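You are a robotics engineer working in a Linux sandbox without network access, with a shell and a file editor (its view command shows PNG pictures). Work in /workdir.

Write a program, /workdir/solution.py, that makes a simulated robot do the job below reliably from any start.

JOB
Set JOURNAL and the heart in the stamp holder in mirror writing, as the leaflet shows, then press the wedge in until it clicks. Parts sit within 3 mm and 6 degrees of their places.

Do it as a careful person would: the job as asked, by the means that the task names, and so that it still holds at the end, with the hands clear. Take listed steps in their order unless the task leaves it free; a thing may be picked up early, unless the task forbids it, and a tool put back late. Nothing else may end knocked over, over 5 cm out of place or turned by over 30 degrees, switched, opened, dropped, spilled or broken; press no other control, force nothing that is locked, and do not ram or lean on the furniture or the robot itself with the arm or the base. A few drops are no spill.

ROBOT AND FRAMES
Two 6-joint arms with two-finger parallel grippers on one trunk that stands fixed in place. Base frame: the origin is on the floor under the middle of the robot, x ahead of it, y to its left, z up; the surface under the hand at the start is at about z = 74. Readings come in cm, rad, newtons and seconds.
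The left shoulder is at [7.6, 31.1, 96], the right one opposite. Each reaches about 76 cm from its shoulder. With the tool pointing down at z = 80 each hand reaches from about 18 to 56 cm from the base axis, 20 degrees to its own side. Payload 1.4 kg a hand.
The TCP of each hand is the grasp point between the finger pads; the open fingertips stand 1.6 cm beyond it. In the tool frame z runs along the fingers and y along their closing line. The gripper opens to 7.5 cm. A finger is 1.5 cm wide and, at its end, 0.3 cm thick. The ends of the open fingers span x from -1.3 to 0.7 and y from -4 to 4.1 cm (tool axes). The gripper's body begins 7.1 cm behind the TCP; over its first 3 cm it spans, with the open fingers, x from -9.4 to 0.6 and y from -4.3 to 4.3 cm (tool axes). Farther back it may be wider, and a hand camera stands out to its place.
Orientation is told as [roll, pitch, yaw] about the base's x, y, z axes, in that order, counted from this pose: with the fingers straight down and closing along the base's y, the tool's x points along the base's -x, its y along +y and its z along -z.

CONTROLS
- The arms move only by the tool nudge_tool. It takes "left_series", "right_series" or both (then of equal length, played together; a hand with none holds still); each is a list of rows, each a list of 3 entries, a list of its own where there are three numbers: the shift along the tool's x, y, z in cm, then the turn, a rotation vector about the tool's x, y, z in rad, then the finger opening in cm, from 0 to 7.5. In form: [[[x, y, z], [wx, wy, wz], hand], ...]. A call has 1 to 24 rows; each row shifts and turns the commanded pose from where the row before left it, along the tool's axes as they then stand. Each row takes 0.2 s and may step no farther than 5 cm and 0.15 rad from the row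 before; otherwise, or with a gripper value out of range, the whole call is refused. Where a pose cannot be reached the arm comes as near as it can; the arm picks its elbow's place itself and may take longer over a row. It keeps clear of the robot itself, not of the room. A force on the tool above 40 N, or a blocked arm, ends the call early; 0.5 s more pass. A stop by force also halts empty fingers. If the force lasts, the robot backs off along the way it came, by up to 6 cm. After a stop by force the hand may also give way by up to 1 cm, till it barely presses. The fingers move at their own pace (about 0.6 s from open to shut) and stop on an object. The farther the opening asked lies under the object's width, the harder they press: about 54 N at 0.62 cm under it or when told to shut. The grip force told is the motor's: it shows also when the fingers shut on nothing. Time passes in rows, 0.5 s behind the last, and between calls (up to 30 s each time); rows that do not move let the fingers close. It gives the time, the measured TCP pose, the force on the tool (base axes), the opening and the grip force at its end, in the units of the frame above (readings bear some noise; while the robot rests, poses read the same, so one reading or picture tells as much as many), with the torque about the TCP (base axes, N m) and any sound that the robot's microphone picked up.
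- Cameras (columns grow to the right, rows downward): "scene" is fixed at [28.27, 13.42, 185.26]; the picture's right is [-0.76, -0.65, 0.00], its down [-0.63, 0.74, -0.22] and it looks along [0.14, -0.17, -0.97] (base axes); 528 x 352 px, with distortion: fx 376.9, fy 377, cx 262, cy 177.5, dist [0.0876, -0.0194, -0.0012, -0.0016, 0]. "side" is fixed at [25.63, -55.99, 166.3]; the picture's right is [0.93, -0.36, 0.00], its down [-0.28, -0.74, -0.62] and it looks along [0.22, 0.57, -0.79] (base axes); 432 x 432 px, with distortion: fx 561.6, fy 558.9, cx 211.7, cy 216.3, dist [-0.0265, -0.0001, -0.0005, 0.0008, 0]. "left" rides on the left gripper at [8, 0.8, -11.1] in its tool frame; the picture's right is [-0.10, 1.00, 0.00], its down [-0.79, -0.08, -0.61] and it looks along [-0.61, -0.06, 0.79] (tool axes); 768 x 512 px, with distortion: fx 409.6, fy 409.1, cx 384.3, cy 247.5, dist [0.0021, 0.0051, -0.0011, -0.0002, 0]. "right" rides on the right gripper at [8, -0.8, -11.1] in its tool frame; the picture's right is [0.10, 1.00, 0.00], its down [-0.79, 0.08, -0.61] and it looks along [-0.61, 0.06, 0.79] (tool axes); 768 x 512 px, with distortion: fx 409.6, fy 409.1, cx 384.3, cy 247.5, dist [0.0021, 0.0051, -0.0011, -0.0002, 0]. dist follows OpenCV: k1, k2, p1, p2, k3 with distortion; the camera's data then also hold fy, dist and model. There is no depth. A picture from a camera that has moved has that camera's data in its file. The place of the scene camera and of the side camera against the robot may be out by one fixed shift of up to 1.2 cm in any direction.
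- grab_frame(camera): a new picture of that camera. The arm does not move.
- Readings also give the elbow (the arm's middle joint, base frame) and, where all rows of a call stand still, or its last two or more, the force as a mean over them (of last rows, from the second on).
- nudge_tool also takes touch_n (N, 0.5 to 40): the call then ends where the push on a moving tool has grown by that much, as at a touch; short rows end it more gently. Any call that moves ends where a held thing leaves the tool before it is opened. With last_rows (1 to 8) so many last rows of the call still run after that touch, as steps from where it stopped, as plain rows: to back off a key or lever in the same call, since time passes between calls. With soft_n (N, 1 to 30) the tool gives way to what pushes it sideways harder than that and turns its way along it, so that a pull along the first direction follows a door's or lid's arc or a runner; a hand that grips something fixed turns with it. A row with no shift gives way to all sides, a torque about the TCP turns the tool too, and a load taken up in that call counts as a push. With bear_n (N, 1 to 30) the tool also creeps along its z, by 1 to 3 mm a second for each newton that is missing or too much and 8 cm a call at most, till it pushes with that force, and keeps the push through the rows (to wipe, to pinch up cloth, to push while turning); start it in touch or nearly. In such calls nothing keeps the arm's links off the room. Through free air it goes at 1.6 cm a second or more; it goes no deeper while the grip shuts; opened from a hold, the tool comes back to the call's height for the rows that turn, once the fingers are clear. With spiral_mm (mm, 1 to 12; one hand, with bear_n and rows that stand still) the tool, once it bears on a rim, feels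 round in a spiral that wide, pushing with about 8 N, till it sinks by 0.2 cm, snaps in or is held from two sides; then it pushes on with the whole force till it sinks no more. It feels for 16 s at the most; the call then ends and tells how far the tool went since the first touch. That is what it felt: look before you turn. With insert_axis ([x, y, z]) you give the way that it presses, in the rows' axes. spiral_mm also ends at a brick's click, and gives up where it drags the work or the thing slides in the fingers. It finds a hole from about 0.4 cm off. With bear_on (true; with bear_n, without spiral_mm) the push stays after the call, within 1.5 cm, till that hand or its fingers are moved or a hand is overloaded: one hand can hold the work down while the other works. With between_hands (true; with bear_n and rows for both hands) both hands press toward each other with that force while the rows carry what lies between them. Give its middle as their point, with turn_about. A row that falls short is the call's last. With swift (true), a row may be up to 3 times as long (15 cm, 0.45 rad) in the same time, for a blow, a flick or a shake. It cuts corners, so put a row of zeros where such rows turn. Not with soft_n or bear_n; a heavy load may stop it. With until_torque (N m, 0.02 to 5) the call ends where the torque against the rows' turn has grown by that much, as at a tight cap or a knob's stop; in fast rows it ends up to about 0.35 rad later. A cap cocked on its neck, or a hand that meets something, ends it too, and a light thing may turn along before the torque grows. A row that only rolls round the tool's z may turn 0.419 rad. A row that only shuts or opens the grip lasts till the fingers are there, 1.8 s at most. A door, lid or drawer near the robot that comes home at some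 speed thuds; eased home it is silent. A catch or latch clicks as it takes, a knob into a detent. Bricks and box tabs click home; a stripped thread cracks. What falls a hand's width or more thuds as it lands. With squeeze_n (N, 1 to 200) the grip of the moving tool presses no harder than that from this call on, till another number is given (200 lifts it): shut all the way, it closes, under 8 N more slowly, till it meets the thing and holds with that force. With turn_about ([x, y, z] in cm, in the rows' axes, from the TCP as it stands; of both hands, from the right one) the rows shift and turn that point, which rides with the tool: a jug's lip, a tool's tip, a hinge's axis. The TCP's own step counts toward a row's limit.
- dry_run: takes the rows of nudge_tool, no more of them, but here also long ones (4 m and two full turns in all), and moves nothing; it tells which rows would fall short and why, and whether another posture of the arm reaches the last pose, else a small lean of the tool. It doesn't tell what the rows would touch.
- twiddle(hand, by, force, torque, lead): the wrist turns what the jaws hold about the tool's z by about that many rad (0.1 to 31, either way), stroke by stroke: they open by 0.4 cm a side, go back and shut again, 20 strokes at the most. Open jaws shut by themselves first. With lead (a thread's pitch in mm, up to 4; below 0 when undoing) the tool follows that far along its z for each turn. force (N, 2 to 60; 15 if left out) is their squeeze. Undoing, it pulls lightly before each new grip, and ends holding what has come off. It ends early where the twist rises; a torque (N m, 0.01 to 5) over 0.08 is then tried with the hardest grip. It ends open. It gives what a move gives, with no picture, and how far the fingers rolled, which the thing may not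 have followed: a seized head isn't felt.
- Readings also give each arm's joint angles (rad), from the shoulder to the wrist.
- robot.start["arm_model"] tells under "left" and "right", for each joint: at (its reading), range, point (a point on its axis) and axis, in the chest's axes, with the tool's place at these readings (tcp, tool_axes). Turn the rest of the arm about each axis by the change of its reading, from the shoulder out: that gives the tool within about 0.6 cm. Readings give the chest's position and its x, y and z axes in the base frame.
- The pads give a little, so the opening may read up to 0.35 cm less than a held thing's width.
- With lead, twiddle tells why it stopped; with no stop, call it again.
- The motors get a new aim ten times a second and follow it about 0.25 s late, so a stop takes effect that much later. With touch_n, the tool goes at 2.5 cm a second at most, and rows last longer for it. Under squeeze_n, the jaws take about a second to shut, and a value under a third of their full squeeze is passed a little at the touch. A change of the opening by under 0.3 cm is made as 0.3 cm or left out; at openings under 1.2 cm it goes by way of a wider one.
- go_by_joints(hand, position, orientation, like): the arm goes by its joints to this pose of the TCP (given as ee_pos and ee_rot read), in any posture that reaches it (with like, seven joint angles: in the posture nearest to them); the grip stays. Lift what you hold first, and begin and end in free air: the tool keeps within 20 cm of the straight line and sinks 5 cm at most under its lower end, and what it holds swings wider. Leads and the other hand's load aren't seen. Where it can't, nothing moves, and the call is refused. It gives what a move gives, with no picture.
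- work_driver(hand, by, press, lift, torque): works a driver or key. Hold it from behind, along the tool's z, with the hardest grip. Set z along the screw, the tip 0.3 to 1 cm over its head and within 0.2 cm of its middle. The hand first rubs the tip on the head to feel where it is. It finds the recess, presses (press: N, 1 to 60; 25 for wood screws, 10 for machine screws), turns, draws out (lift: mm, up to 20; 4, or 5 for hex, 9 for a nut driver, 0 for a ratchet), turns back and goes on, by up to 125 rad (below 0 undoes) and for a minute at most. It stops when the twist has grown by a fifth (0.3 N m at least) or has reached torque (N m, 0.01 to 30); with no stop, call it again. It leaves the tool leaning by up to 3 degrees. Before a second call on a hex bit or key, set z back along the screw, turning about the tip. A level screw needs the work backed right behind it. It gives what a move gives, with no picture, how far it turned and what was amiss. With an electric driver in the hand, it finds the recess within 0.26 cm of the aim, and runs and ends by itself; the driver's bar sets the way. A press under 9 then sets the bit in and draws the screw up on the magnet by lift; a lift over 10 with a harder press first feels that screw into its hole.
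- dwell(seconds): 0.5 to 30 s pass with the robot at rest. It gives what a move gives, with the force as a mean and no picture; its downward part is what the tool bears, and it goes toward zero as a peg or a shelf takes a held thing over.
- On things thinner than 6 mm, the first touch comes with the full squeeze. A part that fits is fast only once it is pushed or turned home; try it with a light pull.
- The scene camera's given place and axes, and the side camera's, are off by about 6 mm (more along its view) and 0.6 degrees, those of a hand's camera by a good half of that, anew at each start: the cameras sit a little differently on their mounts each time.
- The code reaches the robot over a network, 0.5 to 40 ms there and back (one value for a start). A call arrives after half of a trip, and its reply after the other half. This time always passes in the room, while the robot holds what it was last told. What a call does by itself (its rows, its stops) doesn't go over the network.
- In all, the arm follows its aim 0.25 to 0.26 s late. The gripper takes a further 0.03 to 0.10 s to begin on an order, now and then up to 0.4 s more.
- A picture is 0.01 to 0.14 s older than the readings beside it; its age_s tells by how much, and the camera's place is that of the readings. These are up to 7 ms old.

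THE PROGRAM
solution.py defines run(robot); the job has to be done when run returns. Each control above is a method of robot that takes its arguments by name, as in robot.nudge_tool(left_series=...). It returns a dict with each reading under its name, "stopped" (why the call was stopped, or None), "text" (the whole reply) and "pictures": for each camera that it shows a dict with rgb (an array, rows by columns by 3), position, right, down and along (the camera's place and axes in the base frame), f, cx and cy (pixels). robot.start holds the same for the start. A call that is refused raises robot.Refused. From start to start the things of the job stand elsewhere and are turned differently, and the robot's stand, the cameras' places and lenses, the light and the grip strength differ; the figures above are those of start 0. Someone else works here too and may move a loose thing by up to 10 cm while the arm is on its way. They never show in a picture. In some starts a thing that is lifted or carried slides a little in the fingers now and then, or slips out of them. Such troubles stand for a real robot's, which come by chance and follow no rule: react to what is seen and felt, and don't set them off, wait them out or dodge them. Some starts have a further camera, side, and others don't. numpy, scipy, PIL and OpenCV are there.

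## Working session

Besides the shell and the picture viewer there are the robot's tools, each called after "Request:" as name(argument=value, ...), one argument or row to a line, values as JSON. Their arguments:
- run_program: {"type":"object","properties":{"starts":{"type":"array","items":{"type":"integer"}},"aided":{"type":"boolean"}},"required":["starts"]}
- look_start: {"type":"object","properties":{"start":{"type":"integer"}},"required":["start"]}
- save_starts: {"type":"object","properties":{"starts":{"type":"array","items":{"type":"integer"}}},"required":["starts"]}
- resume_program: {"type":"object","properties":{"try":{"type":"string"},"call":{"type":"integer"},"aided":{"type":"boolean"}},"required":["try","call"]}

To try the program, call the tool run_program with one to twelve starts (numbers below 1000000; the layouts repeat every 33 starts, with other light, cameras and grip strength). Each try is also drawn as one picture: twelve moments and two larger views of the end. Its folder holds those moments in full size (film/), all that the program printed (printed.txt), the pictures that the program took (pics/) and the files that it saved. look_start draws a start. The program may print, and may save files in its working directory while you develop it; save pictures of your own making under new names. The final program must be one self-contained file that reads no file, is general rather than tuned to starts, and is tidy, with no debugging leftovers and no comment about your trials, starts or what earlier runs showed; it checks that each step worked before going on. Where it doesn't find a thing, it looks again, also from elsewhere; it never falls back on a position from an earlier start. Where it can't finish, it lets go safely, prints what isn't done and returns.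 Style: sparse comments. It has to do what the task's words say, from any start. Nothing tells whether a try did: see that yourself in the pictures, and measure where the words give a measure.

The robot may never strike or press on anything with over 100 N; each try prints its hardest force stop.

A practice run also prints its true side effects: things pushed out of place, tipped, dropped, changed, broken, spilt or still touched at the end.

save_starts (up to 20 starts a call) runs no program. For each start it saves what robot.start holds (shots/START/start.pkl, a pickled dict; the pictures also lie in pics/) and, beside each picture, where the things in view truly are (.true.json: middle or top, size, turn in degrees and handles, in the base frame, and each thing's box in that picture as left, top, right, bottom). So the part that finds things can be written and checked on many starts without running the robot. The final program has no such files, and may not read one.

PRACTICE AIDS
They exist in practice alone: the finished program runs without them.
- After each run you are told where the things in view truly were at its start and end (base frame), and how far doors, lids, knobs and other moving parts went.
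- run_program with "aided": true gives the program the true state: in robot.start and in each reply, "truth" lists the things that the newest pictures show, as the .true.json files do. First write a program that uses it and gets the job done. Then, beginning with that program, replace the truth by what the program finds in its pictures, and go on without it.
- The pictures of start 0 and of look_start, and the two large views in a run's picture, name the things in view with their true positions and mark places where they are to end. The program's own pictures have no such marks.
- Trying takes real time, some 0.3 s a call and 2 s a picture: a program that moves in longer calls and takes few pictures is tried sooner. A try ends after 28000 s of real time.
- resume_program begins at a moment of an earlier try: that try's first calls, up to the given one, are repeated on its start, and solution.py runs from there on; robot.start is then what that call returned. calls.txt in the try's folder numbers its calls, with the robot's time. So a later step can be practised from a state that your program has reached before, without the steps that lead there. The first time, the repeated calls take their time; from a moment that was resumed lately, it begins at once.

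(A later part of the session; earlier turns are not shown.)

```bash
cd /workdir; cat src/p1.py | cut -c1-160 | head -120; grep -v -e ends -e like runs/033_start94/dbg.txt | tail -30; cat runs/033_start94/printed.txt
```

```text
"""Sets JOURNAL and the heart in the stamp holder and locks them with the wedge.

Units are cm, rad and N; poses are 4 x 4 matrices. The holder is first put where both
hands reach it upright. The hand cameras find every part and correct the arms' readings.
"""
import contextlib
import copy
import itertools
import re

import cv2
import numpy as np
from scipy.spatial.transform import Rotation

TABLE, TRAY, SAFE = 74.0, 74.4, 78.4
ZONE = np.array([[18.0, -52.0], [78.0, 52.0]])
WORK = np.array([30.5, 2.0])

# The holder's red end is at its +x. Blocks stand in it with their axes along its axes.
HALF_LENGTH, HALF_WIDTH, RIM = 8.2, 1.82, 2.1
SLOT_END, SLOT_SIDE, FLOOR = 7.0, 1.02, 1.0
DEPTH, FACE = 1.8, 2.45
WIDTHS = {'J': 1.20, 'O': 1.72, 'U': 1.59, 'R': 1.63, 'N': 1.68, 'A': 1.57, 'L': 1.45,
          'heart': 1.52, 'E': 1.48, 'S': 1.30, 'T': 1.40}
LINE = ['J', 'O', 'U', 'R', 'N', 'A', 'L', 'heart']

# The mirrored faces from above, in the order of WIDTHS, 0.08 cm a cell.
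FACES = """
.................. ........--........ .................. ..................
....-+++++-....... ....--++++++--.... .--+++-..--++++-.. .....--++++++++-..
...--+###+-....... ...-+#++-++##+-... ..-+++-..-++##+-.. ....-++++++###+--.
....-+###-........ ..-+##--.--+##+-.. ..-++-....-+##+-.. ...-+##+--+###+-..
....-+###-........ .-+##+-....-###-.. ..-++-....-+##+-.. ...-###+---+##+-..
....-+###-........ .-###+.....-+##+.. ..-++-....-+##+-.. ...-###----+##+-..
....-+###-........ .+###-.....-+##+-. ..-++-....-+##+-.. ...-+##+---+##+-..
....-+###-........ .+###-.....-+###-. ..-++-....-+##+-.. ...-+##++-++##+-..
....-+###-........ .+###-.....-+###-. ..-++-....-+##+-.. ....-+###+####+-..
.....+###-........ .+###-.....-+###-. ..-++-....-+##+-.. ....-+####+###+-..
.....+###-........ .-###+.....-+##+.. ..-++-....-+##+-.. ....-+##+++###+-..
.....-###-........ .-+##+.....-###+.. ...++--...-+##+... ...-+###+--+##+-..
.....-###-.-+-.... ..+##+-...-+##+-.. ...-++----+###-... ...-+##+---+##+-..
.....-+##+-++-.... ..-+##+---++#+-... ...-+++--++##+-... .--+##+----+##+-..
......-+##+#+-.... ...--++++++++-.... ....--+++++++-.... .-++#+----++##+-..
.......--+++-..... .....-------...... ......------...... .------..-------..

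.................. .................. .................. .....-......-.....
.-++++-...-+++++-. .......+++-....... ........-++++++-.. ..--+++----+++-...
.--##+-..-+###+-.. ......-+##+-...... ........--+###+-.. .--+###++++###+--.
..-++-...-####+... ......-####+...... .........-+###-... .-+############+-.
..-++-.--#####+... .....-+####+-..... ..........+###-... .-##############-.
..-++---+#####+... .....-####+#-..... ..........+###-... .-##############-.
..-++--+###++#+... .....+###++++-.... ..........-###-... .-+############+-.
..-+#++###+--#+... ....-+###+-++-.... ..........-###-... .-+############+-.
..-+#+###+---#+... ....-###++-+#+.... ..........-###-... ..-+##########+-..
..-+#####-..-#+... ...-+####+++#+-... ..........-###-... ...-+########+-...
...+####-...-#+... ...-+###++++##-... .-.-......+###-... ....-+######+-....
...+###+....-#+... ...+###+----+#+... .--+-.....+###-... .....-++###+-.....
...+##+-....-#+... ..-+###------++-.. .--++-...-+###-... ......-++#+-......
...+#+-.....-#+-.. .--###+--...-+#-.. .--+#+----+###+-.. .......-++-.......
...++-.....-+#++-. .-+####+-...-+#+-. .--+##++++####+-.. ........--........
...--......-----.. .--++++-....--+--. .-.-------------.. ..................

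.................. .......---........ ....-----------...
....+++++++++++-.. .....-+++++--..... ..-++++++++++++-..
...-+#++++####+-.. ....-++++++++-.... ..+#+++####+++#+..
...-++----+###-... ....-++---+##-.... ..++--++###+--++..
...-+-----+###-... ....-+----+##+.... ..++---+##+---++..
....------+##+-... .....----++##+.... ..--.--+##+-..--..
.....-+---+##+-... .....--++####+.... ......-+##+-......
.....-#+++###+-... ....--+#####+-.... ......-+##+-......
.....-##+####+-... ....-+#####+-..... ......-+##+-......
.....-++--+##+-... ...-+###++---..... ......-+##+-......
.....-----+##+-... ...-+##+---.--.... ......-+##+-......
...--....-+##+-... ...-+#+--..--+.... ......-+##+-......
..-+-....-+###-... ...-+#+--..-++-... ......-+##+-......
..-++-----+###-... ....-+++---+++-... .....--+##+-......
...+#+++++####+-.. .....-+++++++-.... .....-++##++-.....
...-------------.. ......-------..... .....---+----.....
"""

# Outline of a finger in the tool frame, y from its inner face.
FINGER = np.array([[-3.596, 0.135, -1.781], [-1.732, 0.007, 0.268], [-0.466, 0.008, 1.679],
                   [0.586, 0.013, 1.687], [0.632, 0.276, 1.699], [0.643, 0.754, -1.05],
                   [0.665, 2.345, -4.912]])
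TIP, PAD = 1.69, np.array([-0.1, 0, 1.0])
BULK = np.array([[x, side * y, z] for side in (-1, 1) for x, y, z in (
    (-9.4, 4.3, -7.1), (-9.4, 4.3, -10.1), (0.7, 6.0, -5.0), (9.7, 3.0, -9.8), (11.1, 3.0, -11.6))])
DOWN = np.diag([-1.0, 1.0, -1.0, 1.0])
  3 marks [(array([ 55., -37.]), 3), (array([ 47., -33.]), 3), (array([ 53., -32.]), 3), (array([ 72., -24.]), 59), (array([ 46., -28.]), 4), (array([ 52., -27.]), 4), (array([48.,  3.]), 4), (array([42.,  5.]), 5), (array([50.,  9.]), 4), (array([44., 10.]), 5), (array([52., 14.]), 5), (array([46., 16.]), 5)]
  5  look left O0.9 N0.8 L0.7 J0.8 E0.7  w [-0. -0. -0.]
  7  look left N0.8 O0.9 A0.9 J0.7 E0.7  w [-0.01 -0.    0.01]
  9  look left O0.7 N0.6 L1.0 A0.9 J0.7 E0.7  w [0.01 0.01 0.01]
 12    wedge 2.57 [ 48.41 -38.5   75.18]
 12  look right ho0.8 he0.8 R0.6 T0.8 S0.8 we0.8  w [ 0. -0. -0.]
 14    wedge 2.58 [ 48.8  -38.12  74.9 ]
 14  look right ho0.7 he0.9 T0.8 S0.8 we0.9  w [-0.02 -0.01 -0.  ]
 16    wedge 2.77 [ 48.89 -38.46  74.71]
 16  look right ho0.8 he0.8 R0.9 T0.6 S0.8 we0.9  w [-0.    0.02  0.01]
stopped: cannot get hold of the holder
not done: set the J, set the O, set the U, set the R, set the N, set the A, set the L, set the heart, set the wedge, press the wedge in
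calls 18 real 22
```

```bash
cd /workdir; grep -n -e INSERT -e lower -e ready -e hover -e PICK -e PUT -e STOP -e 'hand' -e slid runs/033_start84/dbg.txt | cut -c1-190 | tail -70
```

```text
14: 20 PICK holder left [53.3   1.64 74.  ] -0.41 tilt 0.35 span 3.64 at [-0.44  0.    2.36]
20: 28   hand holder 0.51 267 [ 0.08  0.01 -0.04 -0.   -0.   -0.  ]
22: 28 PUT holder [30.5  2.  74. ] -1.57
23: 30   hand holder 0.52 267 [ 0.07  0.   -0.   -0.   -0.01 -0.  ]
27: 35 PICK J left [39.  18.3 74.4] -2.25 tilt 0.00 span 1.80 at [-0.6   0.    3.09]
33: 41   hand J 0.30 23 [-0.01 -0.   -0.02  0.    0.02 -0.  ]
36: 43   hand J 0.48 23 [ 0.03 -0.01  0.01 -0.    0.01  0.  ]
39: 43 INSERT J [-3.12 -0.21  4.73] 0.06
40: 45   lower 2.85 [ 0.06 -0.04 -0.04] [2.9, -6.4, -1.6]
42: 46   hand J 0.52 23 [ 0.04 -0.01  0.01 -0.    0.02 -0.  ]
45: 46   hover [ 0.06 -0.04  2.8 ]
46: 48   ready [-0.1   0.03  2.54]
47: 49   lower 1.60 [-0.11 -0.05  0.  ] [-4.6, 5.7, 1.6]
48: 50   slid [0.32 0.04 1.61] [-1.2, 1.8, -0.1]
49: 51   lower 1.00 [0.07 0.08 0.1 ] [-0.3, 0.4, 0.4]
55: 58 PICK O left [34.31 21.97 74.41] -2.26 tilt 0.00 span 1.80 at [-0.34  0.    3.09]
60: 66   hand O 0.50 32 [-0.03  0.01 -0.03  0.    0.01  0.  ]
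63: 68   hand O 0.58 33 [ 0.03  0.    0.   -0.    0.01 -0.  ]
66: 68 INSERT O [-3.53 -0.01  4.77] 0.06
67: 70   lower 2.85 [-0.06 -0.04 -0.06] [-4.3, 5.4, 0.8]
69: 71   hand O 0.67 33 [-0.  0.  0. -0. -0. -0.]
72: 71   hover [-0.07 -0.05  2.8 ]
73: 74   ready [-0.1  -0.01  2.61]
74: 75   lower 1.60 [-0.07 -0.03  0.05] [-1.3, 3.1, -0.3]
75: 76   slid [ 0.3  -0.04  1.6 ] [-1.4, 2.8, 1.1]
76: 77   lower 1.00 [-0.04 -0.07  0.13] [0.8, 0.1, 1.0]
82: 84 PICK U right [ 51.82 -23.45  74.4 ] -0.99 tilt 0.00 span 1.80 at [-0.01  0.    3.09]
87: 91   hand U 0.61 38 [-0.06  0.   -0.02 -0.   -0.02 -0.  ]
90: 93   hand U 0.53 38 [ 0.   -0.01  0.   -0.   -0.    0.  ]
93: 93 INSERT U [3.64 0.08 4.52] 0.06
94: 95   lower 2.85 [0.03 0.04 0.1 ] [0.6, 0.5, 1.3]
96: 96   hand U 0.50 38 [ 0.   -0.02  0.   -0.   -0.   -0.  ]
100: 96   hover [0.03 0.04 2.97]
101: 98   ready [-0.04  0.06  2.62]
102: 99   lower 1.60 [-0.1   0.1   0.67] [-0.4, -0.6, 3.1]
103:100   lower 1.60 [-0.08  0.09  0.65] [-1.0, -0.7, 3.1]
104:101   lower 1.60 [-0.08  0.08  0.61] [-1.4, -1.8, 4.7]
106:103   hand U 0.53 38 [ 0.01 -0.02  0.   -0.    0.   -0.  ]
110:103 INSERT U [3.44 0.19 4.74] 0.58
115:109   hand U 0.56 36 [ 0.07 -0.03 -0.09  0.    0.03 -0.  ]
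119:109 INSERT U [3.42 0.03 4.79] 0.62
124:115   hand U 0.50 36 [-0.01  0.   -0.    0.   -0.    0.  ]
128:115 INSERT U [ 3.48 -0.32  4.84] 0.63
133:121   hand U 0.56 36 [-0.01  0.    0.    0.   -0.    0.  ]
137:121 INSERT U [ 3.31 -0.06  4.69] 0.63
141:125 PUT U [ 25. -42.  74.] 2.62
143:127   hand U 0.64 36 [-0.01  0.02  0.   -0.   -0.01  0.  ]
```

```bash
cd /workdir; sed -n 82,150p runs/033_start84/dbg.txt | cut -c1-200; cat dev/sn.py; cat dev/plan.py
```

```text
 84 PICK U right [ 51.82 -23.45  74.4 ] -0.99 tilt 0.00 span 1.80 at [-0.01  0.    3.09]
 87  look right R0.9 U0.9  w [-0.01  0.02 -0.01]
 89  at grip [ 0.12 -0.07 -0.09]
 90  shut 1.69 [ 0.1  -0.09 -0.01]
 91   like 0.77 -0.03 0.70
 91   hand U 0.61 38 [-0.06  0.   -0.02 -0.   -0.02 -0.  ]
 91  look right he0.9 R0.8  w [ 0.01 -0.   -0.02]
 93   like 0.61 -0.09 0.52
 93   hand U 0.53 38 [ 0.   -0.01  0.   -0.   -0.    0.  ]
 93    holder 0.66 161 ends 34 42 True 56.68 44.87
 93  look right ho0.7 J@6.44,0.03 w [ 0.   -0.    0.01]
 93 INSERT U [3.64 0.08 4.52] 0.06
 95   lower 2.85 [0.03 0.04 0.1 ] [0.6, 0.5, 1.3]
 96   like 0.63 -0.09 0.53
 96   hand U 0.50 38 [ 0.   -0.02  0.   -0.   -0.   -0.  ]
 96    holder 0.72 159 ends 40 42 False 58.68 51.48
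 96    holder 0.73 158 ends 40 42 False 59.43 51.65
 96  look right   w [0. 0. 0.]
 96   hover [0.03 0.04 2.97]
 98   ready [-0.04  0.06  2.62]
 99   lower 1.60 [-0.1   0.1   0.67] [-0.4, -0.6, 3.1]
100   lower 1.60 [-0.08  0.09  0.65] [-1.0, -0.7, 3.1]
101   lower 1.60 [-0.08  0.08  0.61] [-1.4, -1.8, 4.7]
103   like 0.63 -0.09 0.54
103   hand U 0.53 38 [ 0.01 -0.02  0.   -0.    0.   -0.  ]
103    holder 0.65 159 ends 34 43 False 55.22 47.33
103    holder 0.66 158 ends 34 43 False 55.39 47.33
103  look right   w [0. 0. 0.]
103 INSERT U [3.44 0.19 4.74] 0.58
103 find holder [30.13  1.81]
106    holder 0.76 297 ends 34 34 True 73.18 60.66
106  look left ho0.8 J@6.44,0.02 O@4.85,0.01 w [0. 0. 0.]
109   like 0.63 -0.09 0.53
109   hand U 0.56 36 [ 0.07 -0.03 -0.09  0.    0.03 -0.  ]
109    holder 0.69 163 ends 32 40 False 58.44 47.63
109    holder 0.69 163 ends 33 40 False 54.58 47.63
109  look right   w [0. 0. 0.]
109 INSERT U [3.42 0.03 4.79] 0.62
109 find holder [30.22  1.51]
112    holder 0.75 306 ends 34 34 True 65.60 62.18
112  look left ho0.7 J@6.43,0.01 O@4.84,0.01 w [-0.    0.    0.01]
115   like 0.66 0.03 0.65
115   hand U 0.50 36 [-0.01  0.   -0.    0.   -0.    0.  ]
115    holder 0.73 150 ends 24 36 False 59.57 61.16
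115    holder 0.73 150 ends 24 36 False 56.48 61.00
115  look right   w [0. 0. 0.]
115 INSERT U [ 3.48 -0.32  4.84] 0.63
115 find holder [30.23  1.42]
118    holder 0.75 306 ends 34 34 True 78.43 63.02
118  look left ho0.7 J@6.37,0.02 O@4.85,0.01 w [-0. -0.  0.]
121   like 0.65 0.03 0.64
121   hand U 0.56 36 [-0.01  0.    0.    0.   -0.    0.  ]
121    holder 0.67 158 ends 28 39 False 60.34 59.52
121    holder 0.67 158 ends 28 39 False 58.97 59.52
121  look right   w [0. 0. 0.]
121 INSERT U [ 3.31 -0.06  4.69] 0.63
121 find holder [30.16  1.42]
124    holder 0.75 303 ends 34 34 True 70.70 63.79
124  look left ho0.7 J@6.40,0.04 O@4.81,-0.03 w [ 0.   -0.    0.01]
125 PUT U [ 25. -42.  74.] 2.62
127   like 0.85 0.06 0.81
127   hand U 0.64 36 [-0.01  0.02  0.   -0.   -0.01  0.  ]
127  look right   w [0. 0. 0.]
133  look right U0.9  w [ 0. -0.  0.]
"""python dev/sn.py RUN idx[:x0,y0,x1,y1],... zoom cols : redo recorded looks from their snapshots with the current lib"""
import sys; sys.path[:0]=['/workdir/dev','/workdir/tmp']
from replay import *
import lib,copy
def opened(run):
    F=Fake(run); F.snap=pickle.load(open(F.d+'/snap.pkl','rb')); F.job=lib.Job(F); return F
def redo(F,i):
    job,snap=F.job,F.snap[i]
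    job.scene.clock,job.scene.belief.cover=snap['clock'],snap['cover'].astype(float)
    job.scene.wedged=snap.get('wedged',False)
    for n,d in snap['things'].items(): vars(job.things[n]).update(copy.deepcopy(d))
    for arm,d in zip(job.arms,snap['arms']): arm.swing=d['joints'][0]; arm.carries=True; vars(arm).update(copy.deepcopy(d)); arm.held=job.things.get(d['held'])
    arm=job.arms[snap['side']=='right']; F.i=i-1; del lib._OUT[:]
    return arm,lib._look0(job.scene,arm)
if __name__=='__main__':
    z=float(sys.argv[1]); n=int(sys.argv[2]); ims=[]; Fs={}
    for a in sys.argv[3:]:
        r,i,*c=a.split(':'); F=Fs[r]=Fs.get(r) or opened(r); arm,p=redo(F,int(i))
        print('\n'.join(i+l[3:] for l in lib._OUT))
        items=[(t,t.pose) for t in F.job.things.values() if t.pose is not None and t is not arm.held]
        if arm.held: items.append((arm.held,arm.pose()@lib.invert(arm.grip)))
        crop=[int(v) for v in c[0].split(',')] if c else (ims and crop or [0,0,768,512])
        im=overlay(lib,p,items,z=z); x0,y0,x1,y1=crop; im=im[int(y0*z):,int(x0*z):][:int((y1-y0)*z),:int((x1-x0)*z)].copy()
        cv2.putText(im,r+':'+i,(4,14),0,.5,(0,255,255)); ims.append(im)
    while len(ims)%n: ims.append(ims[0]*0)
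    cv2.imwrite('/workdir/tmp/a.png',np.vstack([np.hstack(ims[i:i+n]) for i in range(0,len(ims),n)]))
"""offline: can every piece be taken in every layout? (truth poses)"""
import sys; sys.path[:0]=['/workdir/dev','/workdir/tmp']
import lib,pickle,json,glob,numpy as np,time
from lib import *
class R:
    Refused=KeyError
    def __init__(s,k): s.start=pickle.load(open(f'/workdir/shots/{k}/start.pkl','rb'))
    def grab_frame(s,camera): return s.start
def truth(k):
    out={}
    for f in glob.glob(f'/workdir/shots/{k}/pics/*.true.json'):
        for t in json.load(open(f))['things']:
            n=t['name']; n='holder' if 'holder' in n else 'wedge' if 'wedge' in n else 'heart' if 'heart' in n else n.split()[1].upper() if 'letter' in n else n
            out[n]=flat(*t['centre'][:2],t['foot_top_z'][0],np.radians(t['yaw']))
    return out
def make(k):
    job=Job(R(k)); T=truth(k)
    for n,p in T.items():
        if n in job.things: job.things[n].pose=p
    job.scene.free[:]=1
    for n,p in T.items():
        if 'tray' in n:
            c=((apply(p,[[10,7,0],[-10,7,0],[-10,-7,0],[10,-7,0]])[:,:2]-ZONE[0])*2).round().astype(np.int32); cv2.fillConvexPoly(job.scene.free,c,0)
    return job
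if __name__=='__main__':
  for k in map(int,sys.argv[1:]) if len(sys.argv)>1 else range(33):
    job=make(k); log=[]; t0=time.time()
    def pick(thing,grip):
        log.append(f'{thing.name[:2]}:{grip.arm.side[0]}{np.degrees(np.arccos(-grip.tool[2,2])):.0f}'+('e' if grip.span<1.21 and thing is job.holder else '')); grip.arm.held=thing; return True
    def put(arm,pose): arm.held.pose=pose; arm.held=None
    def insert(thing,grip): thing.seat=thing.home; thing.pose=job.holder.pose@thing.seat; grip.arm.held=None; log[-1]=log[-1][-2]
    def find(thing): raise Failure('unknown')
    job.pick,job.put,job.insert,job.find=pick,put,insert,find
    for n in LINE+['wedge']:
        try: job.set_piece(job.things[n])
        except Failure as e: log.append(f'FAIL({n} {e})'); job.things[n].seat=job.things[n].home
    print(k,' '.join(log),f'{time.time()-t0:.0f}s',flush=True)
```

```bash
cd /workdir; python dev/sn.py 1 2 033_start84:93 033_start84:96 033_start84:103 033_start84:109 2>&1 | tail -30
```

```text
93   like 0.61 -0.09 0.52
93   hand U 0.53 38 [ 0.   -0.01  0.   -0.   -0.    0.  ]
93    holder 0.66 161 ends 34 42 True 56.68 44.86
93  look right ho0.7 J@6.41,0.03 w [ 0.   -0.    0.01]
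96   like 0.63 -0.09 0.53
96   hand U 0.50 38 [ 0.   -0.02  0.   -0.   -0.   -0.  ]
96    holder 0.72 159 ends 40 42 False 58.68 51.48
96    holder 0.73 158 ends 40 42 False 59.43 51.65
96  look right   w [0. 0. 0.]
103   like 0.63 -0.09 0.54
103   hand U 0.53 38 [ 0.01 -0.02  0.   -0.    0.   -0.  ]
103    holder 0.65 159 ends 34 43 False 55.22 47.33
103    holder 0.66 158 ends 34 43 False 55.39 47.33
103  look right   w [0. 0. 0.]
109   like 0.63 -0.09 0.53
109   hand U 0.56 36 [ 0.07 -0.03 -0.09  0.    0.03 -0.  ]
109    holder 0.69 163 ends 32 40 False 58.44 47.63
109    holder 0.69 163 ends 33 40 False 54.58 47.63
109  look right   w [0. 0. 0.]
```

View /workdir/tmp/a.png

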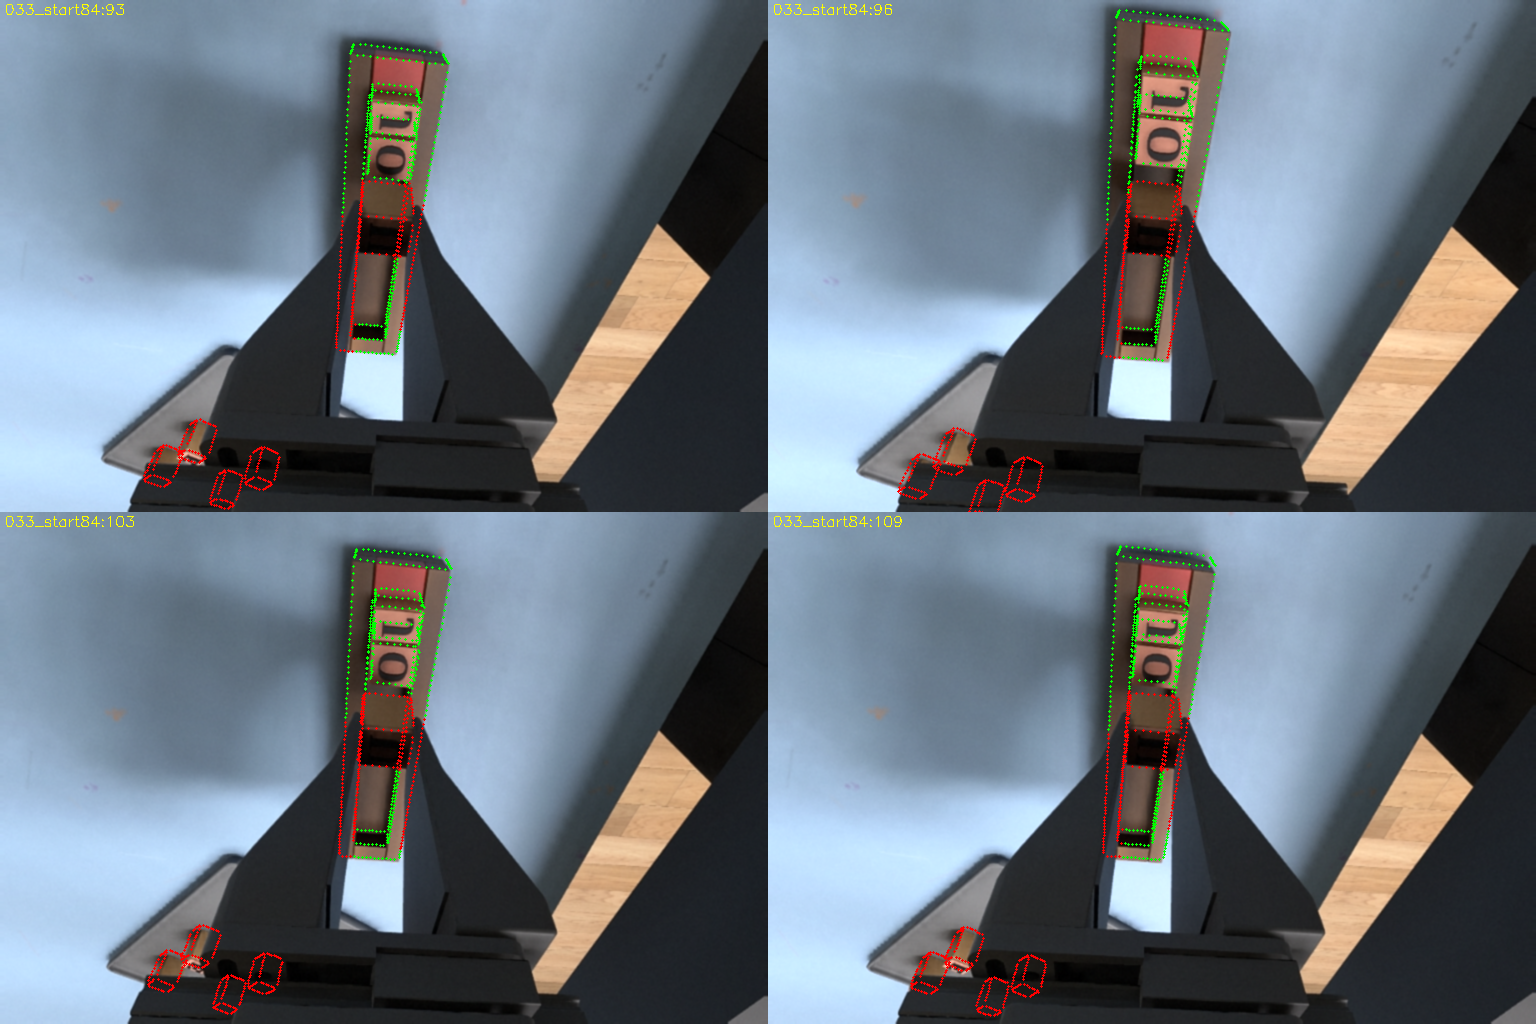

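```bash
cd /workdir; cat src/p2.py
```

```text
class Failure(Exception):
    pass


def frame(place=(0, 0, 0), turn=(0, 0, 0)):
    T = np.eye(4)
    T[:3, :3] = cv2.Rodrigues(np.array(turn, float))[0]
    T[:3, 3] = place
    return T


def flat(x, y, z, yaw):
    return frame((x, y, z), (0, 0, yaw))


def invert(T):
    out = np.eye(4)
    out[:3, :3] = T[:3, :3].T
    out[:3, 3] = -T[:3, 3] @ T[:3, :3]
    return out


def apply(T, points):
    return np.asarray(points, float) @ T[:3, :3].T + T[:3, 3]


def rotvec(R):
    return cv2.Rodrigues(np.ascontiguousarray(R[:3, :3]))[0].ravel()


def offset(A, B):
    """Shift and turn, along the outer axes, that take B to A."""
    return np.concatenate([A[:3, 3] - B[:3, 3], rotvec(A[:3, :3] @ B[:3, :3].T)])


def displaced(T, by):
    out = frame(turn=by[3:] if len(by) > 3 else (0, 0, 0)) @ T
    out[:3, 3] = T[:3, 3] + by[:3]
    return out


def raised(T, by):
    return displaced(T, (0, 0, by))


def heading(T):
    return np.arctan2(T[1, 0], T[0, 0])


def wrap(angle):
    return (angle + np.pi) % (2 * np.pi) - np.pi


def variances(*sigmas):
    return np.diag(np.square(sigmas))


UPPER, FORE, KINK, WRIST = 26.4, np.hypot(24.5, 6.0), np.arctan2(6.0, 24.5), 7.4
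GRIPPER = np.array([4.4, 0.0, 16.63])
FLANGE = np.array([[0.0, 0, 1], [0, 1, 0], [-1, 0, 0]])
LOW = np.array([-2.4, -1.45, 0.5, -1.48, -1.48, -2.0])
HIGH = np.array([2.4, 2.0, 2.9, 1.48, 1.48, 2.0])


def forward(base, joints):
    swing, shoulder, elbow, wrist, side, roll = joints
    fore = shoulder + elbow - np.pi / 2
    pitch = fore + wrist
    out = 2 + UPPER * np.sin(shoulder) + FORE * np.cos(fore - KINK) + WRIST * np.cos(pitch)
    up = UPPER * np.cos(shoulder) - FORE * np.sin(fore - KINK) - WRIST * np.sin(pitch)
    T = (frame(turn=(0, 0, swing)) @ frame((out, 0, up), (0, pitch, 0))
         @ frame(turn=(0, 0, side)) @ frame(turn=(roll, 0, 0)))
    T[:3, :3] = T[:3, :3] @ FLANGE
    T[:3, 3] += base + T[:3, :3] @ GRIPPER
    return T


def backward(base, T):
    """Joint angles for a tool pose; beyond reach the elbow comes out straight."""
    x, y, up = T[:3, 3] - T[:3, :3] @ GRIPPER - base
    swing = np.arctan2(y, x)
    N = frame(turn=(0, 0, -swing))[:3, :3] @ T[:3, :3] @ FLANGE.T
    pitch = np.arctan2(-N[2, 0], N[0, 0])
    out, up = np.hypot(x, y) - 2 - WRIST * np.cos(pitch), up + WRIST * np.sin(pitch)
    cosine = (out ** 2 + up ** 2 - UPPER ** 2 - FORE ** 2) / (2 * UPPER * FORE)
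    bend = np.arccos(min(1.0, max(-1.0, cosine)))
    shoulder = np.arctan2(out, up) - np.arctan2(FORE * np.sin(bend), UPPER + FORE * np.cos(bend))
    elbow = bend + KINK
    return np.array([swing, shoulder, elbow, pitch - shoulder - elbow + np.pi / 2,
                     np.arcsin(min(1.0, max(-1.0, N[1, 0]))), np.arctan2(-N[1, 2], N[1, 1])])


def droop(joints):
    """How far the wrist's joints give way, unread, to the gripper's weight."""
    return np.array([0, 0, 0, 0.026 * np.sin(joints[1:4].sum()), -0.014 * joints[4], 0])


def ring(x, y, z):
    corners = [(-x, -y, z), (x, -y, z), (x, y, z), (-x, y, z)]
    return [(corners[k - 1], corners[k]) for k in range(4)]


def posts(x, y, low, high):
    return [((i * x, j * y, low), (i * x, j * y, high)) for i in (-1, 1) for j in (-1, 1)]


class Thing:
    """A part with its visible edges and solid boxes, the origin under its middle."""

    def __init__(self, name, size, edges, boxes, spots=None, shades=None):
        self.name, self.size = name, np.array(size)
        self.spots, self.shades = spots, shades
        self.edges, self.boxes = np.array(edges, float), np.array(boxes, float)
        self.corners = np.unique(self.edges.reshape(-1, 3), axis=0)
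        # Its pose in the base frame; its actual and its due pose in the holder's.
        self.pose = self.seat = self.home = None
        self.seen = -1

    def middle(self, pose=None):
        return apply(self.pose if pose is None else pose, (0, 0, self.size[2] / 2))

    def gap(self, points):
        local = apply(invert(self.pose), points)[:, None]
        return np.maximum(self.boxes[:, 0] - local, local - self.boxes[:, 1]).max(2).min(initial=99)


def read_faces():
    banks = [[row.split() for row in bank.split('\n')] for bank in FACES.strip().split('\n\n')]
    return [np.float32([['#+-.'.index(c) for c in row[k]] for row in bank])
            for bank in banks for k in range(len(bank[0]))]


def make_things():
    L, W, e, s = HALF_LENGTH - 0.015, HALF_WIDTH - 0.015, SLOT_END, SLOT_SIDE
    things = [Thing('holder', (2 * L, 2 * W, RIM),
                    ring(L, W, 0) + ring(L, W, RIM) + posts(L, W, 0, RIM) + ring(e, s, RIM)
                    + ring(e, s, FLOOR) + posts(e, s, FLOOR, RIM),
                    [[(-L, -W, 0), (L, W, FLOOR)], [(-L, -W, 0), (L, -s, RIM)],
                     [(-L, s, 0), (L, W, RIM)], [(-L, -W, 0), (-e, W, RIM)],
                     [(e, -W, 0), (L, W, RIM)]])]
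    y = DEPTH / 2 - 0.016
    spots = np.array([[0.08 * (column - 8.5), 0.08 * (7.5 - row), FACE]
                      for row in range(16) for column in range(18)])
    for (name, width), face in zip(WIDTHS.items(), read_faces()):
        x = width / 2 - 0.017
        on = np.abs(spots[:, 0]) < x - 0.08
        things.append(Thing(name, (width, DEPTH, 2.5),
                            ring(x, y, 0) + posts(x, y, 0, 2.25) + ring(x - 0.02, y - 0.02, 2.37),
                            [[(-x, -y, 0), (x, y, 2.25)]], spots[on], face.ravel()[on]))
    x, y, foot, knee, top = 0.675, 0.872, 0.37, 0.66, 2.17
    slopes = [((i * foot, j * y, 0), (i * x, j * y, knee)) for i in (-1, 1) for j in (-1, 1)]
    spots = np.array([[i / 15, j / 6, top] for i in range(-15, 16) for j in range(-7, 8)])
    things.append(Thing('wedge', (1.4, DEPTH, 2.2),
                        ring(x, y, top) + posts(x, y, knee, top) + ring(x, y, knee)[::2]
                        + ring(foot, y, 0) + slopes,
                        [[(-x, -y, knee), (x, y, top)], [(-foot, -y, 0), (foot, y, top)]],
                        spots, np.float32((np.abs(spots[:, :2]) > (x, y)).any(1))))
    things, end = {thing.name: thing for thing in things}, SLOT_END
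    for name in LINE:
        things[name].home = frame((end - WIDTHS[name] / 2, 0, FLOOR))
        end -= WIDTHS[name]
    things['wedge'].home = frame(((end - SLOT_END) / 2, 0, FLOOR))
    return things


def blur(image, sigma):
    return cv2.GaussianBlur(image.astype(np.float32), (0, 0), sigma)


def blobs(mask, scale):
    """Middle and area of each patch in a plan of the table."""
    _, _, stats, middles = cv2.connectedComponentsWithStats(mask.astype(np.uint8))
    return [(ZONE[0] + middle / scale, area / scale ** 2)
            for middle, area in zip(middles[1:], stats[1:, cv2.CC_STAT_AREA])]


def read_plan(plan, scale, points):
    cells = np.round((points[..., :2] - ZONE[0]) * scale).astype(int)
    inside = ((cells >= 0) & (cells < plan.shape[::-1])).all(-1)
    cells = cells * inside[..., None]
    return plan[cells[..., 1], cells[..., 0]] * inside


class Picture:
    """An undistorted picture; its colours are told against the table's blue."""

    def __init__(self, data, tint=None):
        self.K = np.array([[data['f'], 0, data['cx']], [0, data.get('fy', data['f']), data['cy']],
                           [0, 0, 1]])
        rgb = np.asarray(data['rgb'], np.float32)
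        maps = cv2.initUndistortRectifyMap(self.K, np.array(data.get('dist', [0] * 5), float), None,
                                           self.K, rgb.shape[1::-1], cv2.CV_32FC1)
        rgb = cv2.remap(rgb, *maps, cv2.INTER_CUBIC, borderMode=cv2.BORDER_REPLICATE)
        self.rgb = blur(np.maximum(rgb, 0), 0.7)
        self.pose = frame(data['position'])
        axes = np.array([data['right'], data['down'], data['along']]).T
        self.pose[:3, :3] = Rotation.from_matrix(axes).as_matrix()
        self.covered = np.zeros(rgb.shape[:2], bool)

        logs = np.log(blur(self.rgb, 0.7) + 4)
        cool = logs[..., 2] - logs[..., 0]
        lit = logs[..., 1] > np.percentile(logs[..., 1], 90) - 0.8
        self.tint = np.percentile(cool[lit], 90) if tint is None else tint
        table = lit & (cool > min(self.tint, np.percentile(cool[lit], 99)) - 0.06)
        logs -= np.median(logs[table], axis=0)
        self.light = logs[..., 1]
        red, blue = logs[..., 0] - self.light, logs[..., 2] - self.light
        self.warmth = red - blue
        self.blue = (self.warmth < 0.19) & (self.light > -1.0)
        self.warm = self.warmth > 0.6
        self.pink = (red > 0.4) & (red < 0.78) & (red + blue > 0.13) & (self.light > -0.8)
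        self.red = red > 0.85

    def project(self, points):
        local = apply(invert(self.pose), points) @ self.K.T
        return local[..., :2] / np.maximum(local[..., 2:], 0.5)

    def cover(self, points, margin=4):
        mask = np.zeros(self.covered.shape, np.uint8)
        cv2.fillConvexPoly(mask, cv2.convexHull(self.project(points).round().astype(np.int32)), 1)
        self.covered |= cv2.dilate(mask, np.ones((2 * margin + 1,) * 2, np.uint8)) > 0

    def shows(self, points):
        uv = self.project(points)
        shown = ((uv > 4) & (uv < np.array(self.covered.shape[::-1]) - 5)).all(1)
        shown[shown] = ~self.covered[uv[shown, 1].astype(int), uv[shown, 0].astype(int)]
        return shown

    def plan(self, image, height, scale):
        """The image laid onto a level plane over the table, with scale cells a cm."""
        cell = np.array([[1 / scale, 0, ZONE[0, 0]], [0, 1 / scale, ZONE[0, 1]],
                         [0, 0, height], [0, 0, 1]])
        warp = self.K @ (invert(self.pose) @ cell)[:3]
        size = ((ZONE[1] - ZONE[0]) * scale).astype(int)
        plan = cv2.warpPerspective(np.asarray(image, np.float32), warp, tuple(map(int, size)),
                                   flags=cv2.INTER_LINEAR | cv2.WARP_INVERSE_MAP)
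        ahead = warp[2, 0] * np.arange(size[0]) + warp[2, 1] * np.arange(size[1])[:, None]
        return plan * (ahead + warp[2, 2] > 3)

    def share(self, mask, points):
        points = points[self.shows(points)]
        uv = self.project(points).astype(int)
        return mask[uv[:, 1], uv[:, 0]].mean() if len(points) else 0.0

    def likeness(self, thing, pose):
        """How well the thing's top at this pose agrees with the picture."""
        points = apply(pose, thing.spots)
        shown = self.shows(points)
        if shown.mean() < 0.4 or thing.shades[shown].std() < 0.1:
            return 0.0
        at = np.float32(self.project(points[shown]))[None]
        seen = cv2.remap(self.light, at, None, cv2.INTER_LINEAR)[0]
        return float(np.nan_to_num(np.corrcoef(seen, thing.shades[shown])[0, 1]))

    def probe(self, image, points, along, reach, face):
        """The strongest edge across each model point: normal, distance in px, strength.

        In a one-channel image only steps up along the normal count. At the rim of a
        block's face, inward steps down in red do not: they belong to its dark mark.
        """
        uv = self.project(points)
        tangent = self.project(points + 1e-3 * along) - uv
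        tangent /= np.linalg.norm(tangent, axis=1, keepdims=True) + 1e-12
        normal = tangent[:, ::-1] * (1, -1)
        steps = np.arange(-reach - 1, reach + 1.01, 0.5)
        profile = 0
        for beside in (-1, 0, 1):
            at = (uv + beside * tangent)[:, None] + normal[:, None] * steps[:, None]
            profile = profile + cv2.remap(image, at.astype(np.float32), None, cv2.INTER_LINEAR,
                                          borderMode=cv2.BORDER_REPLICATE) / 3
        slope = profile[:, 2:] - profile[:, :-2]
        if image.ndim == 3:
            slope = np.linalg.norm(slope, axis=2) + 2 * face[:, None] * np.minimum(slope[..., 0], 0)
        slope = np.maximum(slope, 0)
        peak = np.clip(slope.argmax(1), 1, slope.shape[1] - 2)
        a, b, c = (slope[np.arange(len(uv)), peak + k] for k in (-1, 0, 1))
        between = np.clip(0.5 * (a - c) / np.minimum(a - 2 * b + c, -1e-6), -1, 1)
        strength = np.clip((b - 2.5) / 12, 0, 1) * (b >= a) * (b >= c)
        apart = uv[None] - uv[:, None]
        across = np.abs((apart * normal[:, None]).sum(2))
        crowded = ((across > 0.4) & (across < 2.5) & (np.abs(tangent @ tangent.T) > 0.9)
                   & (np.abs((apart * tangent[:, None]).sum(2)) < 6)).any(1)
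        return normal, steps[peak + 1] + between / 2, strength * np.where(crowded, 0.2, 1)


def sample(edges, spacing):
    counts = np.maximum(1, np.linalg.norm(edges[:, 1] - edges[:, 0], axis=1) // spacing).astype(int)
    parts = np.concatenate([(np.arange(n) + 1) / (n + 1) for n in counts])
    edges = np.repeat(edges, counts, axis=0)
    along = edges[:, 1] - edges[:, 0]
    return edges[:, 0] + parts[:, None] * along, along


def hidden(points, eye, thing, pose, slack):
    points, eye = apply(invert(pose), points), apply(invert(pose), eye)
    rays = eye - points
    rays = np.where(np.abs(rays) < 1e-9, 1e-9, rays)[:, None]
    a = (thing.boxes[:, 0] - slack - points[:, None]) / rays
    b = (thing.boxes[:, 1] + slack - points[:, None]) / rays
    enter, leave = np.minimum(a, b).max(2), np.maximum(a, b).min(2)
    return ((enter < leave) & (leave > 0) & (enter < 1)).any(1)


class Fit:
    """A pose that is pulled, step by step, onto the edges in a picture."""

    def __init__(self, picture, pose, doubt):
        self.picture, self.guess, self.pose = picture, pose, pose
        self.prior = np.linalg.inv(doubt)
        self.quality, self.count, self.blind = 0.0, 0, np.zeros(3)
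        self.information, self.pull = np.zeros((6, 6)), np.zeros(6)

    def step(self, image, points, along, reach):
        self.quality, self.count = 0.0, len(points)
        self.along, self.agree = along, np.zeros(len(points), bool)
        if self.count < 6:
            return
        picture = self.picture
        face = apply(invert(self.pose), points)[:, 2] > 2.3
        normal, distance, strength = picture.probe(image, points, along, reach, face)
        local = apply(invert(picture.pose), points)
        self.aside = np.mean((local[:, :2] ** 2).sum(1) / local[:, 2] ** 2)
        slope = normal * picture.K[0, 0] / local[:, 2:]
        slope = np.c_[slope, -(slope * local[:, :2]).sum(1) / local[:, 2]] @ picture.pose[:3, :3].T
        J = np.c_[slope, np.cross(points - self.pose[:3, 3], slope)]
        strayed, move = offset(self.pose, self.guess), np.zeros(6)
        for sigma in np.maximum(0.35, reach * np.array([0.6, 0.4, 0.25, 0.17, 0.17])):
            weight = strength / (sigma ** 2 + (distance - J @ move) ** 2)
            self.information = J.T @ (J * weight[:, None])
            move = np.linalg.solve(self.information + self.prior,
                                   J.T @ (weight * distance) - self.prior @ strayed)
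        left = distance - J @ move
        self.pull = J.T @ (weight * left)
        self.pose = displaced(self.pose, move)
        self.agree = (np.abs(left) < 0.9) & (strength > 0.15)
        self.quality = self.agree.mean()

    def visible(self, points, others):
        shown = self.picture.shows(points)
        for other, pose in others:
            shown &= ~hidden(points, self.picture.pose[:3, 3], other, pose, 0.08)
        return shown

    def silhouette(self, thing):
        corners = apply(self.pose, thing.corners)
        hull = cv2.convexHull(self.picture.project(corners).astype(np.float32),
                              returnPoints=False).ravel()
        edges = np.stack([corners[hull], corners[np.roll(hull, -1)]], axis=1)
        return sample(edges, 0.2 + thing.size[0] / 60)

    def contrast(self, thing, outside, shifts):
        """How much brighter the image is beyond the silhouette than within, for each shift."""
        picture = self.picture
        points, along = self.silhouette(thing)
        out = np.cross(along, points - picture.pose[:3, 3])
        out *= 0.22 / np.linalg.norm(out, axis=1, keepdims=True)
        places = points + np.array(shifts)[:, None]
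        beyond, within = (cv2.remap(np.where(picture.covered, np.nan, outside),
                                    np.float32(picture.project(places + side * out)), None,
                                    cv2.INTER_NEAREST, borderValue=np.nan) for side in (1, -1))
        return np.nansum(beyond - within, axis=1) / (np.isfinite(beyond - within).sum(1) + 20)

    def outline(self, thing, outside, reaches, others=()):
        """Fits the silhouette; the image 'outside' is brighter beyond the thing."""
        for reach in reaches:
            points, along = self.silhouette(thing)
            shown = self.visible(points, others)
            self.step(outside, points[shown], along[shown], reach)
        return self

    def edges(self, thing, reaches, others=()):
        eye = self.picture.pose[:3, 3]
        for reach in reaches:
            points, along = sample(apply(self.pose, thing.edges), 0.2 + thing.size[0] / 130)
            shown = self.visible(points, others) & ~hidden(points, eye, thing, self.pose, -0.02)
            self.step(self.picture.rgb, points[shown], along[shown], reach)
        return self

    def moved(self, pose):
        fit = copy.copy(self)
        fit.pose = pose
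        return fit

    def resting(self):
        """The fitted pose with the guess's height and tilt."""
        return displaced(self.guess, offset(self.pose, self.guess) * (1, 1, 0, 0, 0, 1))

    def strain(self):
        """How far the fit has left the guess's height and tilt, in variances."""
        strayed = offset(self.pose, self.guess)
        return strayed[2:5] @ np.linalg.solve(np.linalg.inv(self.prior)[2:5, 2:5], strayed[2:5])

    def measurement(self, thing):
        """The pose that the picture alone gives, with its covariance, wider near the border."""
        pinned = np.r_[self.blind, 0, 0, 0] * 3
        cover = np.linalg.inv(self.information + np.diag([0.3, 0.3, 0.3, 30, 30, 30])
                              + np.outer(pinned, pinned))
        ray = self.pose[:3, 3] - self.picture.pose[:3, 3]
        usual = {'holder': (0.015, 0.005, 0.004, 0.002), 'wedge': (0.015, 0.04, 0.06, 0.02)}.get(
            thing.name, (0.015, 0.015, 0.03, 0.01))
        place, depth, tilt, yaw = np.hypot(usual, self.aside * np.array([0.2, 0.03, 0.025, 0.015]))
        floor = variances(place, place, place, tilt, tilt, yaw)
        floor[:3, :3] += np.outer(ray, ray) * depth ** 2 + np.outer(self.blind, self.blind)
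        return displaced(self.pose, cover @ self.pull), cover + floor


class Reader:
    """Finds and names the blocks by the marks on their faces."""
    SCALE, HALF, TURNS = 14, 14, 36

    def __init__(self):
        y, x = np.mgrid[-self.HALF:self.HALF + 1, -self.HALF:self.HALF + 1] / self.SCALE
        marks, masks = [], []
        for face, width in zip(read_faces(), WIDTHS.values()):
            for yaw in np.arange(self.TURNS) * 2 * np.pi / self.TURNS:
                u, v = x * np.cos(yaw) + y * np.sin(yaw), y * np.cos(yaw) - x * np.sin(yaw)
                mark = cv2.remap(face, np.float32(8.5 + u / 0.08), np.float32(7.5 - v / 0.08),
                                 cv2.INTER_LINEAR, borderValue=3)
                mask = (np.abs(u) < width / 2 - 0.1) & (np.abs(v) < DEPTH / 2 - 0.12)
                mark = (mark - mark[mask].mean()) * mask
                marks.append(mark.ravel() / np.linalg.norm(mark))
                masks.append(mask.ravel())
        self.marks, self.masks = np.float32(marks).T, np.float32(masks).T

    def read(self, picture, height):
        """Name, place, yaw and likeness of each face near that height."""
        scale, half = self.SCALE, self.HALF
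        pink = blur(picture.plan(picture.pink & ~picture.covered, height, scale), 0.55 * scale)
        top = cv2.dilate(pink, np.ones((scale + 1,) * 2, np.uint8))
        rows, columns = np.nonzero(((pink > 0.14) & (pink > 0.72 * top))[half:-half, half:-half])
        places = ZONE[0] + (np.c_[columns, rows] + half) / scale
        rays = np.c_[places, np.full(len(places), height)] - picture.pose[:3, 3]
        ranges = np.linalg.norm(rays, axis=1)
        disc = cv2.getStructuringElement(cv2.MORPH_ELLIPSE, (2 * scale + 3,) * 2)
        whole = cv2.erode(np.uint8(picture.plan(~picture.covered, height, scale) > 0.5), disc)
        sharp = picture.K[0, 0] * -rays[:, 2] / ranges ** 2 > 5.5
        usable = np.flatnonzero(sharp & picture.shows(rays + picture.pose[:3, 3]))
        usable = usable[np.argsort(ranges[usable])[:9000]]
        rows, columns, places = rows[usable], columns[usable], places[usable]
        if not len(places):
            return []
        patches = np.lib.stride_tricks.sliding_window_view(
            np.float32(picture.plan(picture.rgb[..., 0], height, scale)), (2 * half + 1,) * 2)
        patches = patches[rows, columns].reshape(len(rows), -1)
        patches -= patches.mean(1, keepdims=True)
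        area = self.masks.sum(0)
        spread = patches ** 2 @ self.masks - (patches @ self.masks) ** 2 / area
        likeness = patches @ self.marks / np.sqrt(np.maximum(spread, 0) + 20 * area)
        likeness *= (area / area.max()) ** 0.15
        likeness = likeness.reshape(len(rows), len(WIDTHS), self.TURNS)
        found = []
        while likeness.max() > 0.79:
            at, k, turn = np.unravel_index(likeness.argmax(), likeness.shape)
            if whole[rows[at] + half, columns[at] + half]:
                found.append((list(WIDTHS)[k], places[at], turn * 2 * np.pi / self.TURNS,
                              likeness[at, k, turn]))
                likeness[:, k] = 0
            likeness[np.linalg.norm(places - places[at], axis=1) < 1.1] = 0
        return found


def spot_holder(picture):
    """Poses at which a brown bar with a red end lies on the blue table."""
    scale, height = 4, TABLE + 1.7
    clear = ~picture.covered
    shown, warm, blue = (picture.plan(mask, height, scale)
                         for mask in (clear, picture.warm & clear, picture.blue & clear))
    along = np.linspace(-15, 0, 31)
    body = np.array([[x, y, 0] for x in along for y in (-1.3, 0, 1.3)])
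    around = np.array([[x, y, 0] for x in along for y in (-3.6, 3.6)])
    found = []
    for end, area in blobs(picture.plan(picture.red & clear, TABLE + RIM, scale) > 0.5, scale):
        if 0.6 < area < 14:
            poses = [flat(*end, TABLE, yaw) for yaw in np.arange(0, 2 * np.pi, 0.04)]
            inner, outer = (np.array([apply(T, points) for T in poses]) for points in (body, around))
            brown = read_plan(warm, scale, inner).sum(1) / (read_plan(shown, scale, inner).sum(1) + 12)
            free = read_plan(blue, scale, outer).sum(1) / (read_plan(shown, scale, outer).sum(1) + 4)
            best = np.argmax(brown + 0.3 * free)
            if brown[best] > 0.6 and free[best] > 0.3:
                found.append(poses[best] @ frame((-(HALF_LENGTH + SLOT_END) / 2, 0, 0)))
    return found


def spot_wedge(picture):
    """Places of small grey patches that are darker than what lies around them."""
    scale, height = 6, TRAY + 1.2
    shade = picture.plan(np.where(picture.covered, 0, picture.light + 3), height, scale)
    around = cv2.morphologyEx(np.float32(shade), cv2.MORPH_CLOSE, np.ones((5 * scale + 1,) * 2))
    grey = picture.plan((picture.warmth < 0.55) & ~picture.covered, height, scale) > 0.5
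    dark = np.uint8(grey & (shade < 2.5) & (around - shade > 0.4))
    dark = cv2.morphologyEx(dark, cv2.MORPH_OPEN, cv2.getStructuringElement(cv2.MORPH_ELLIPSE, (7, 7)))
    return [place for place, area in blobs(dark, scale) if 2.0 < area < 18]
```

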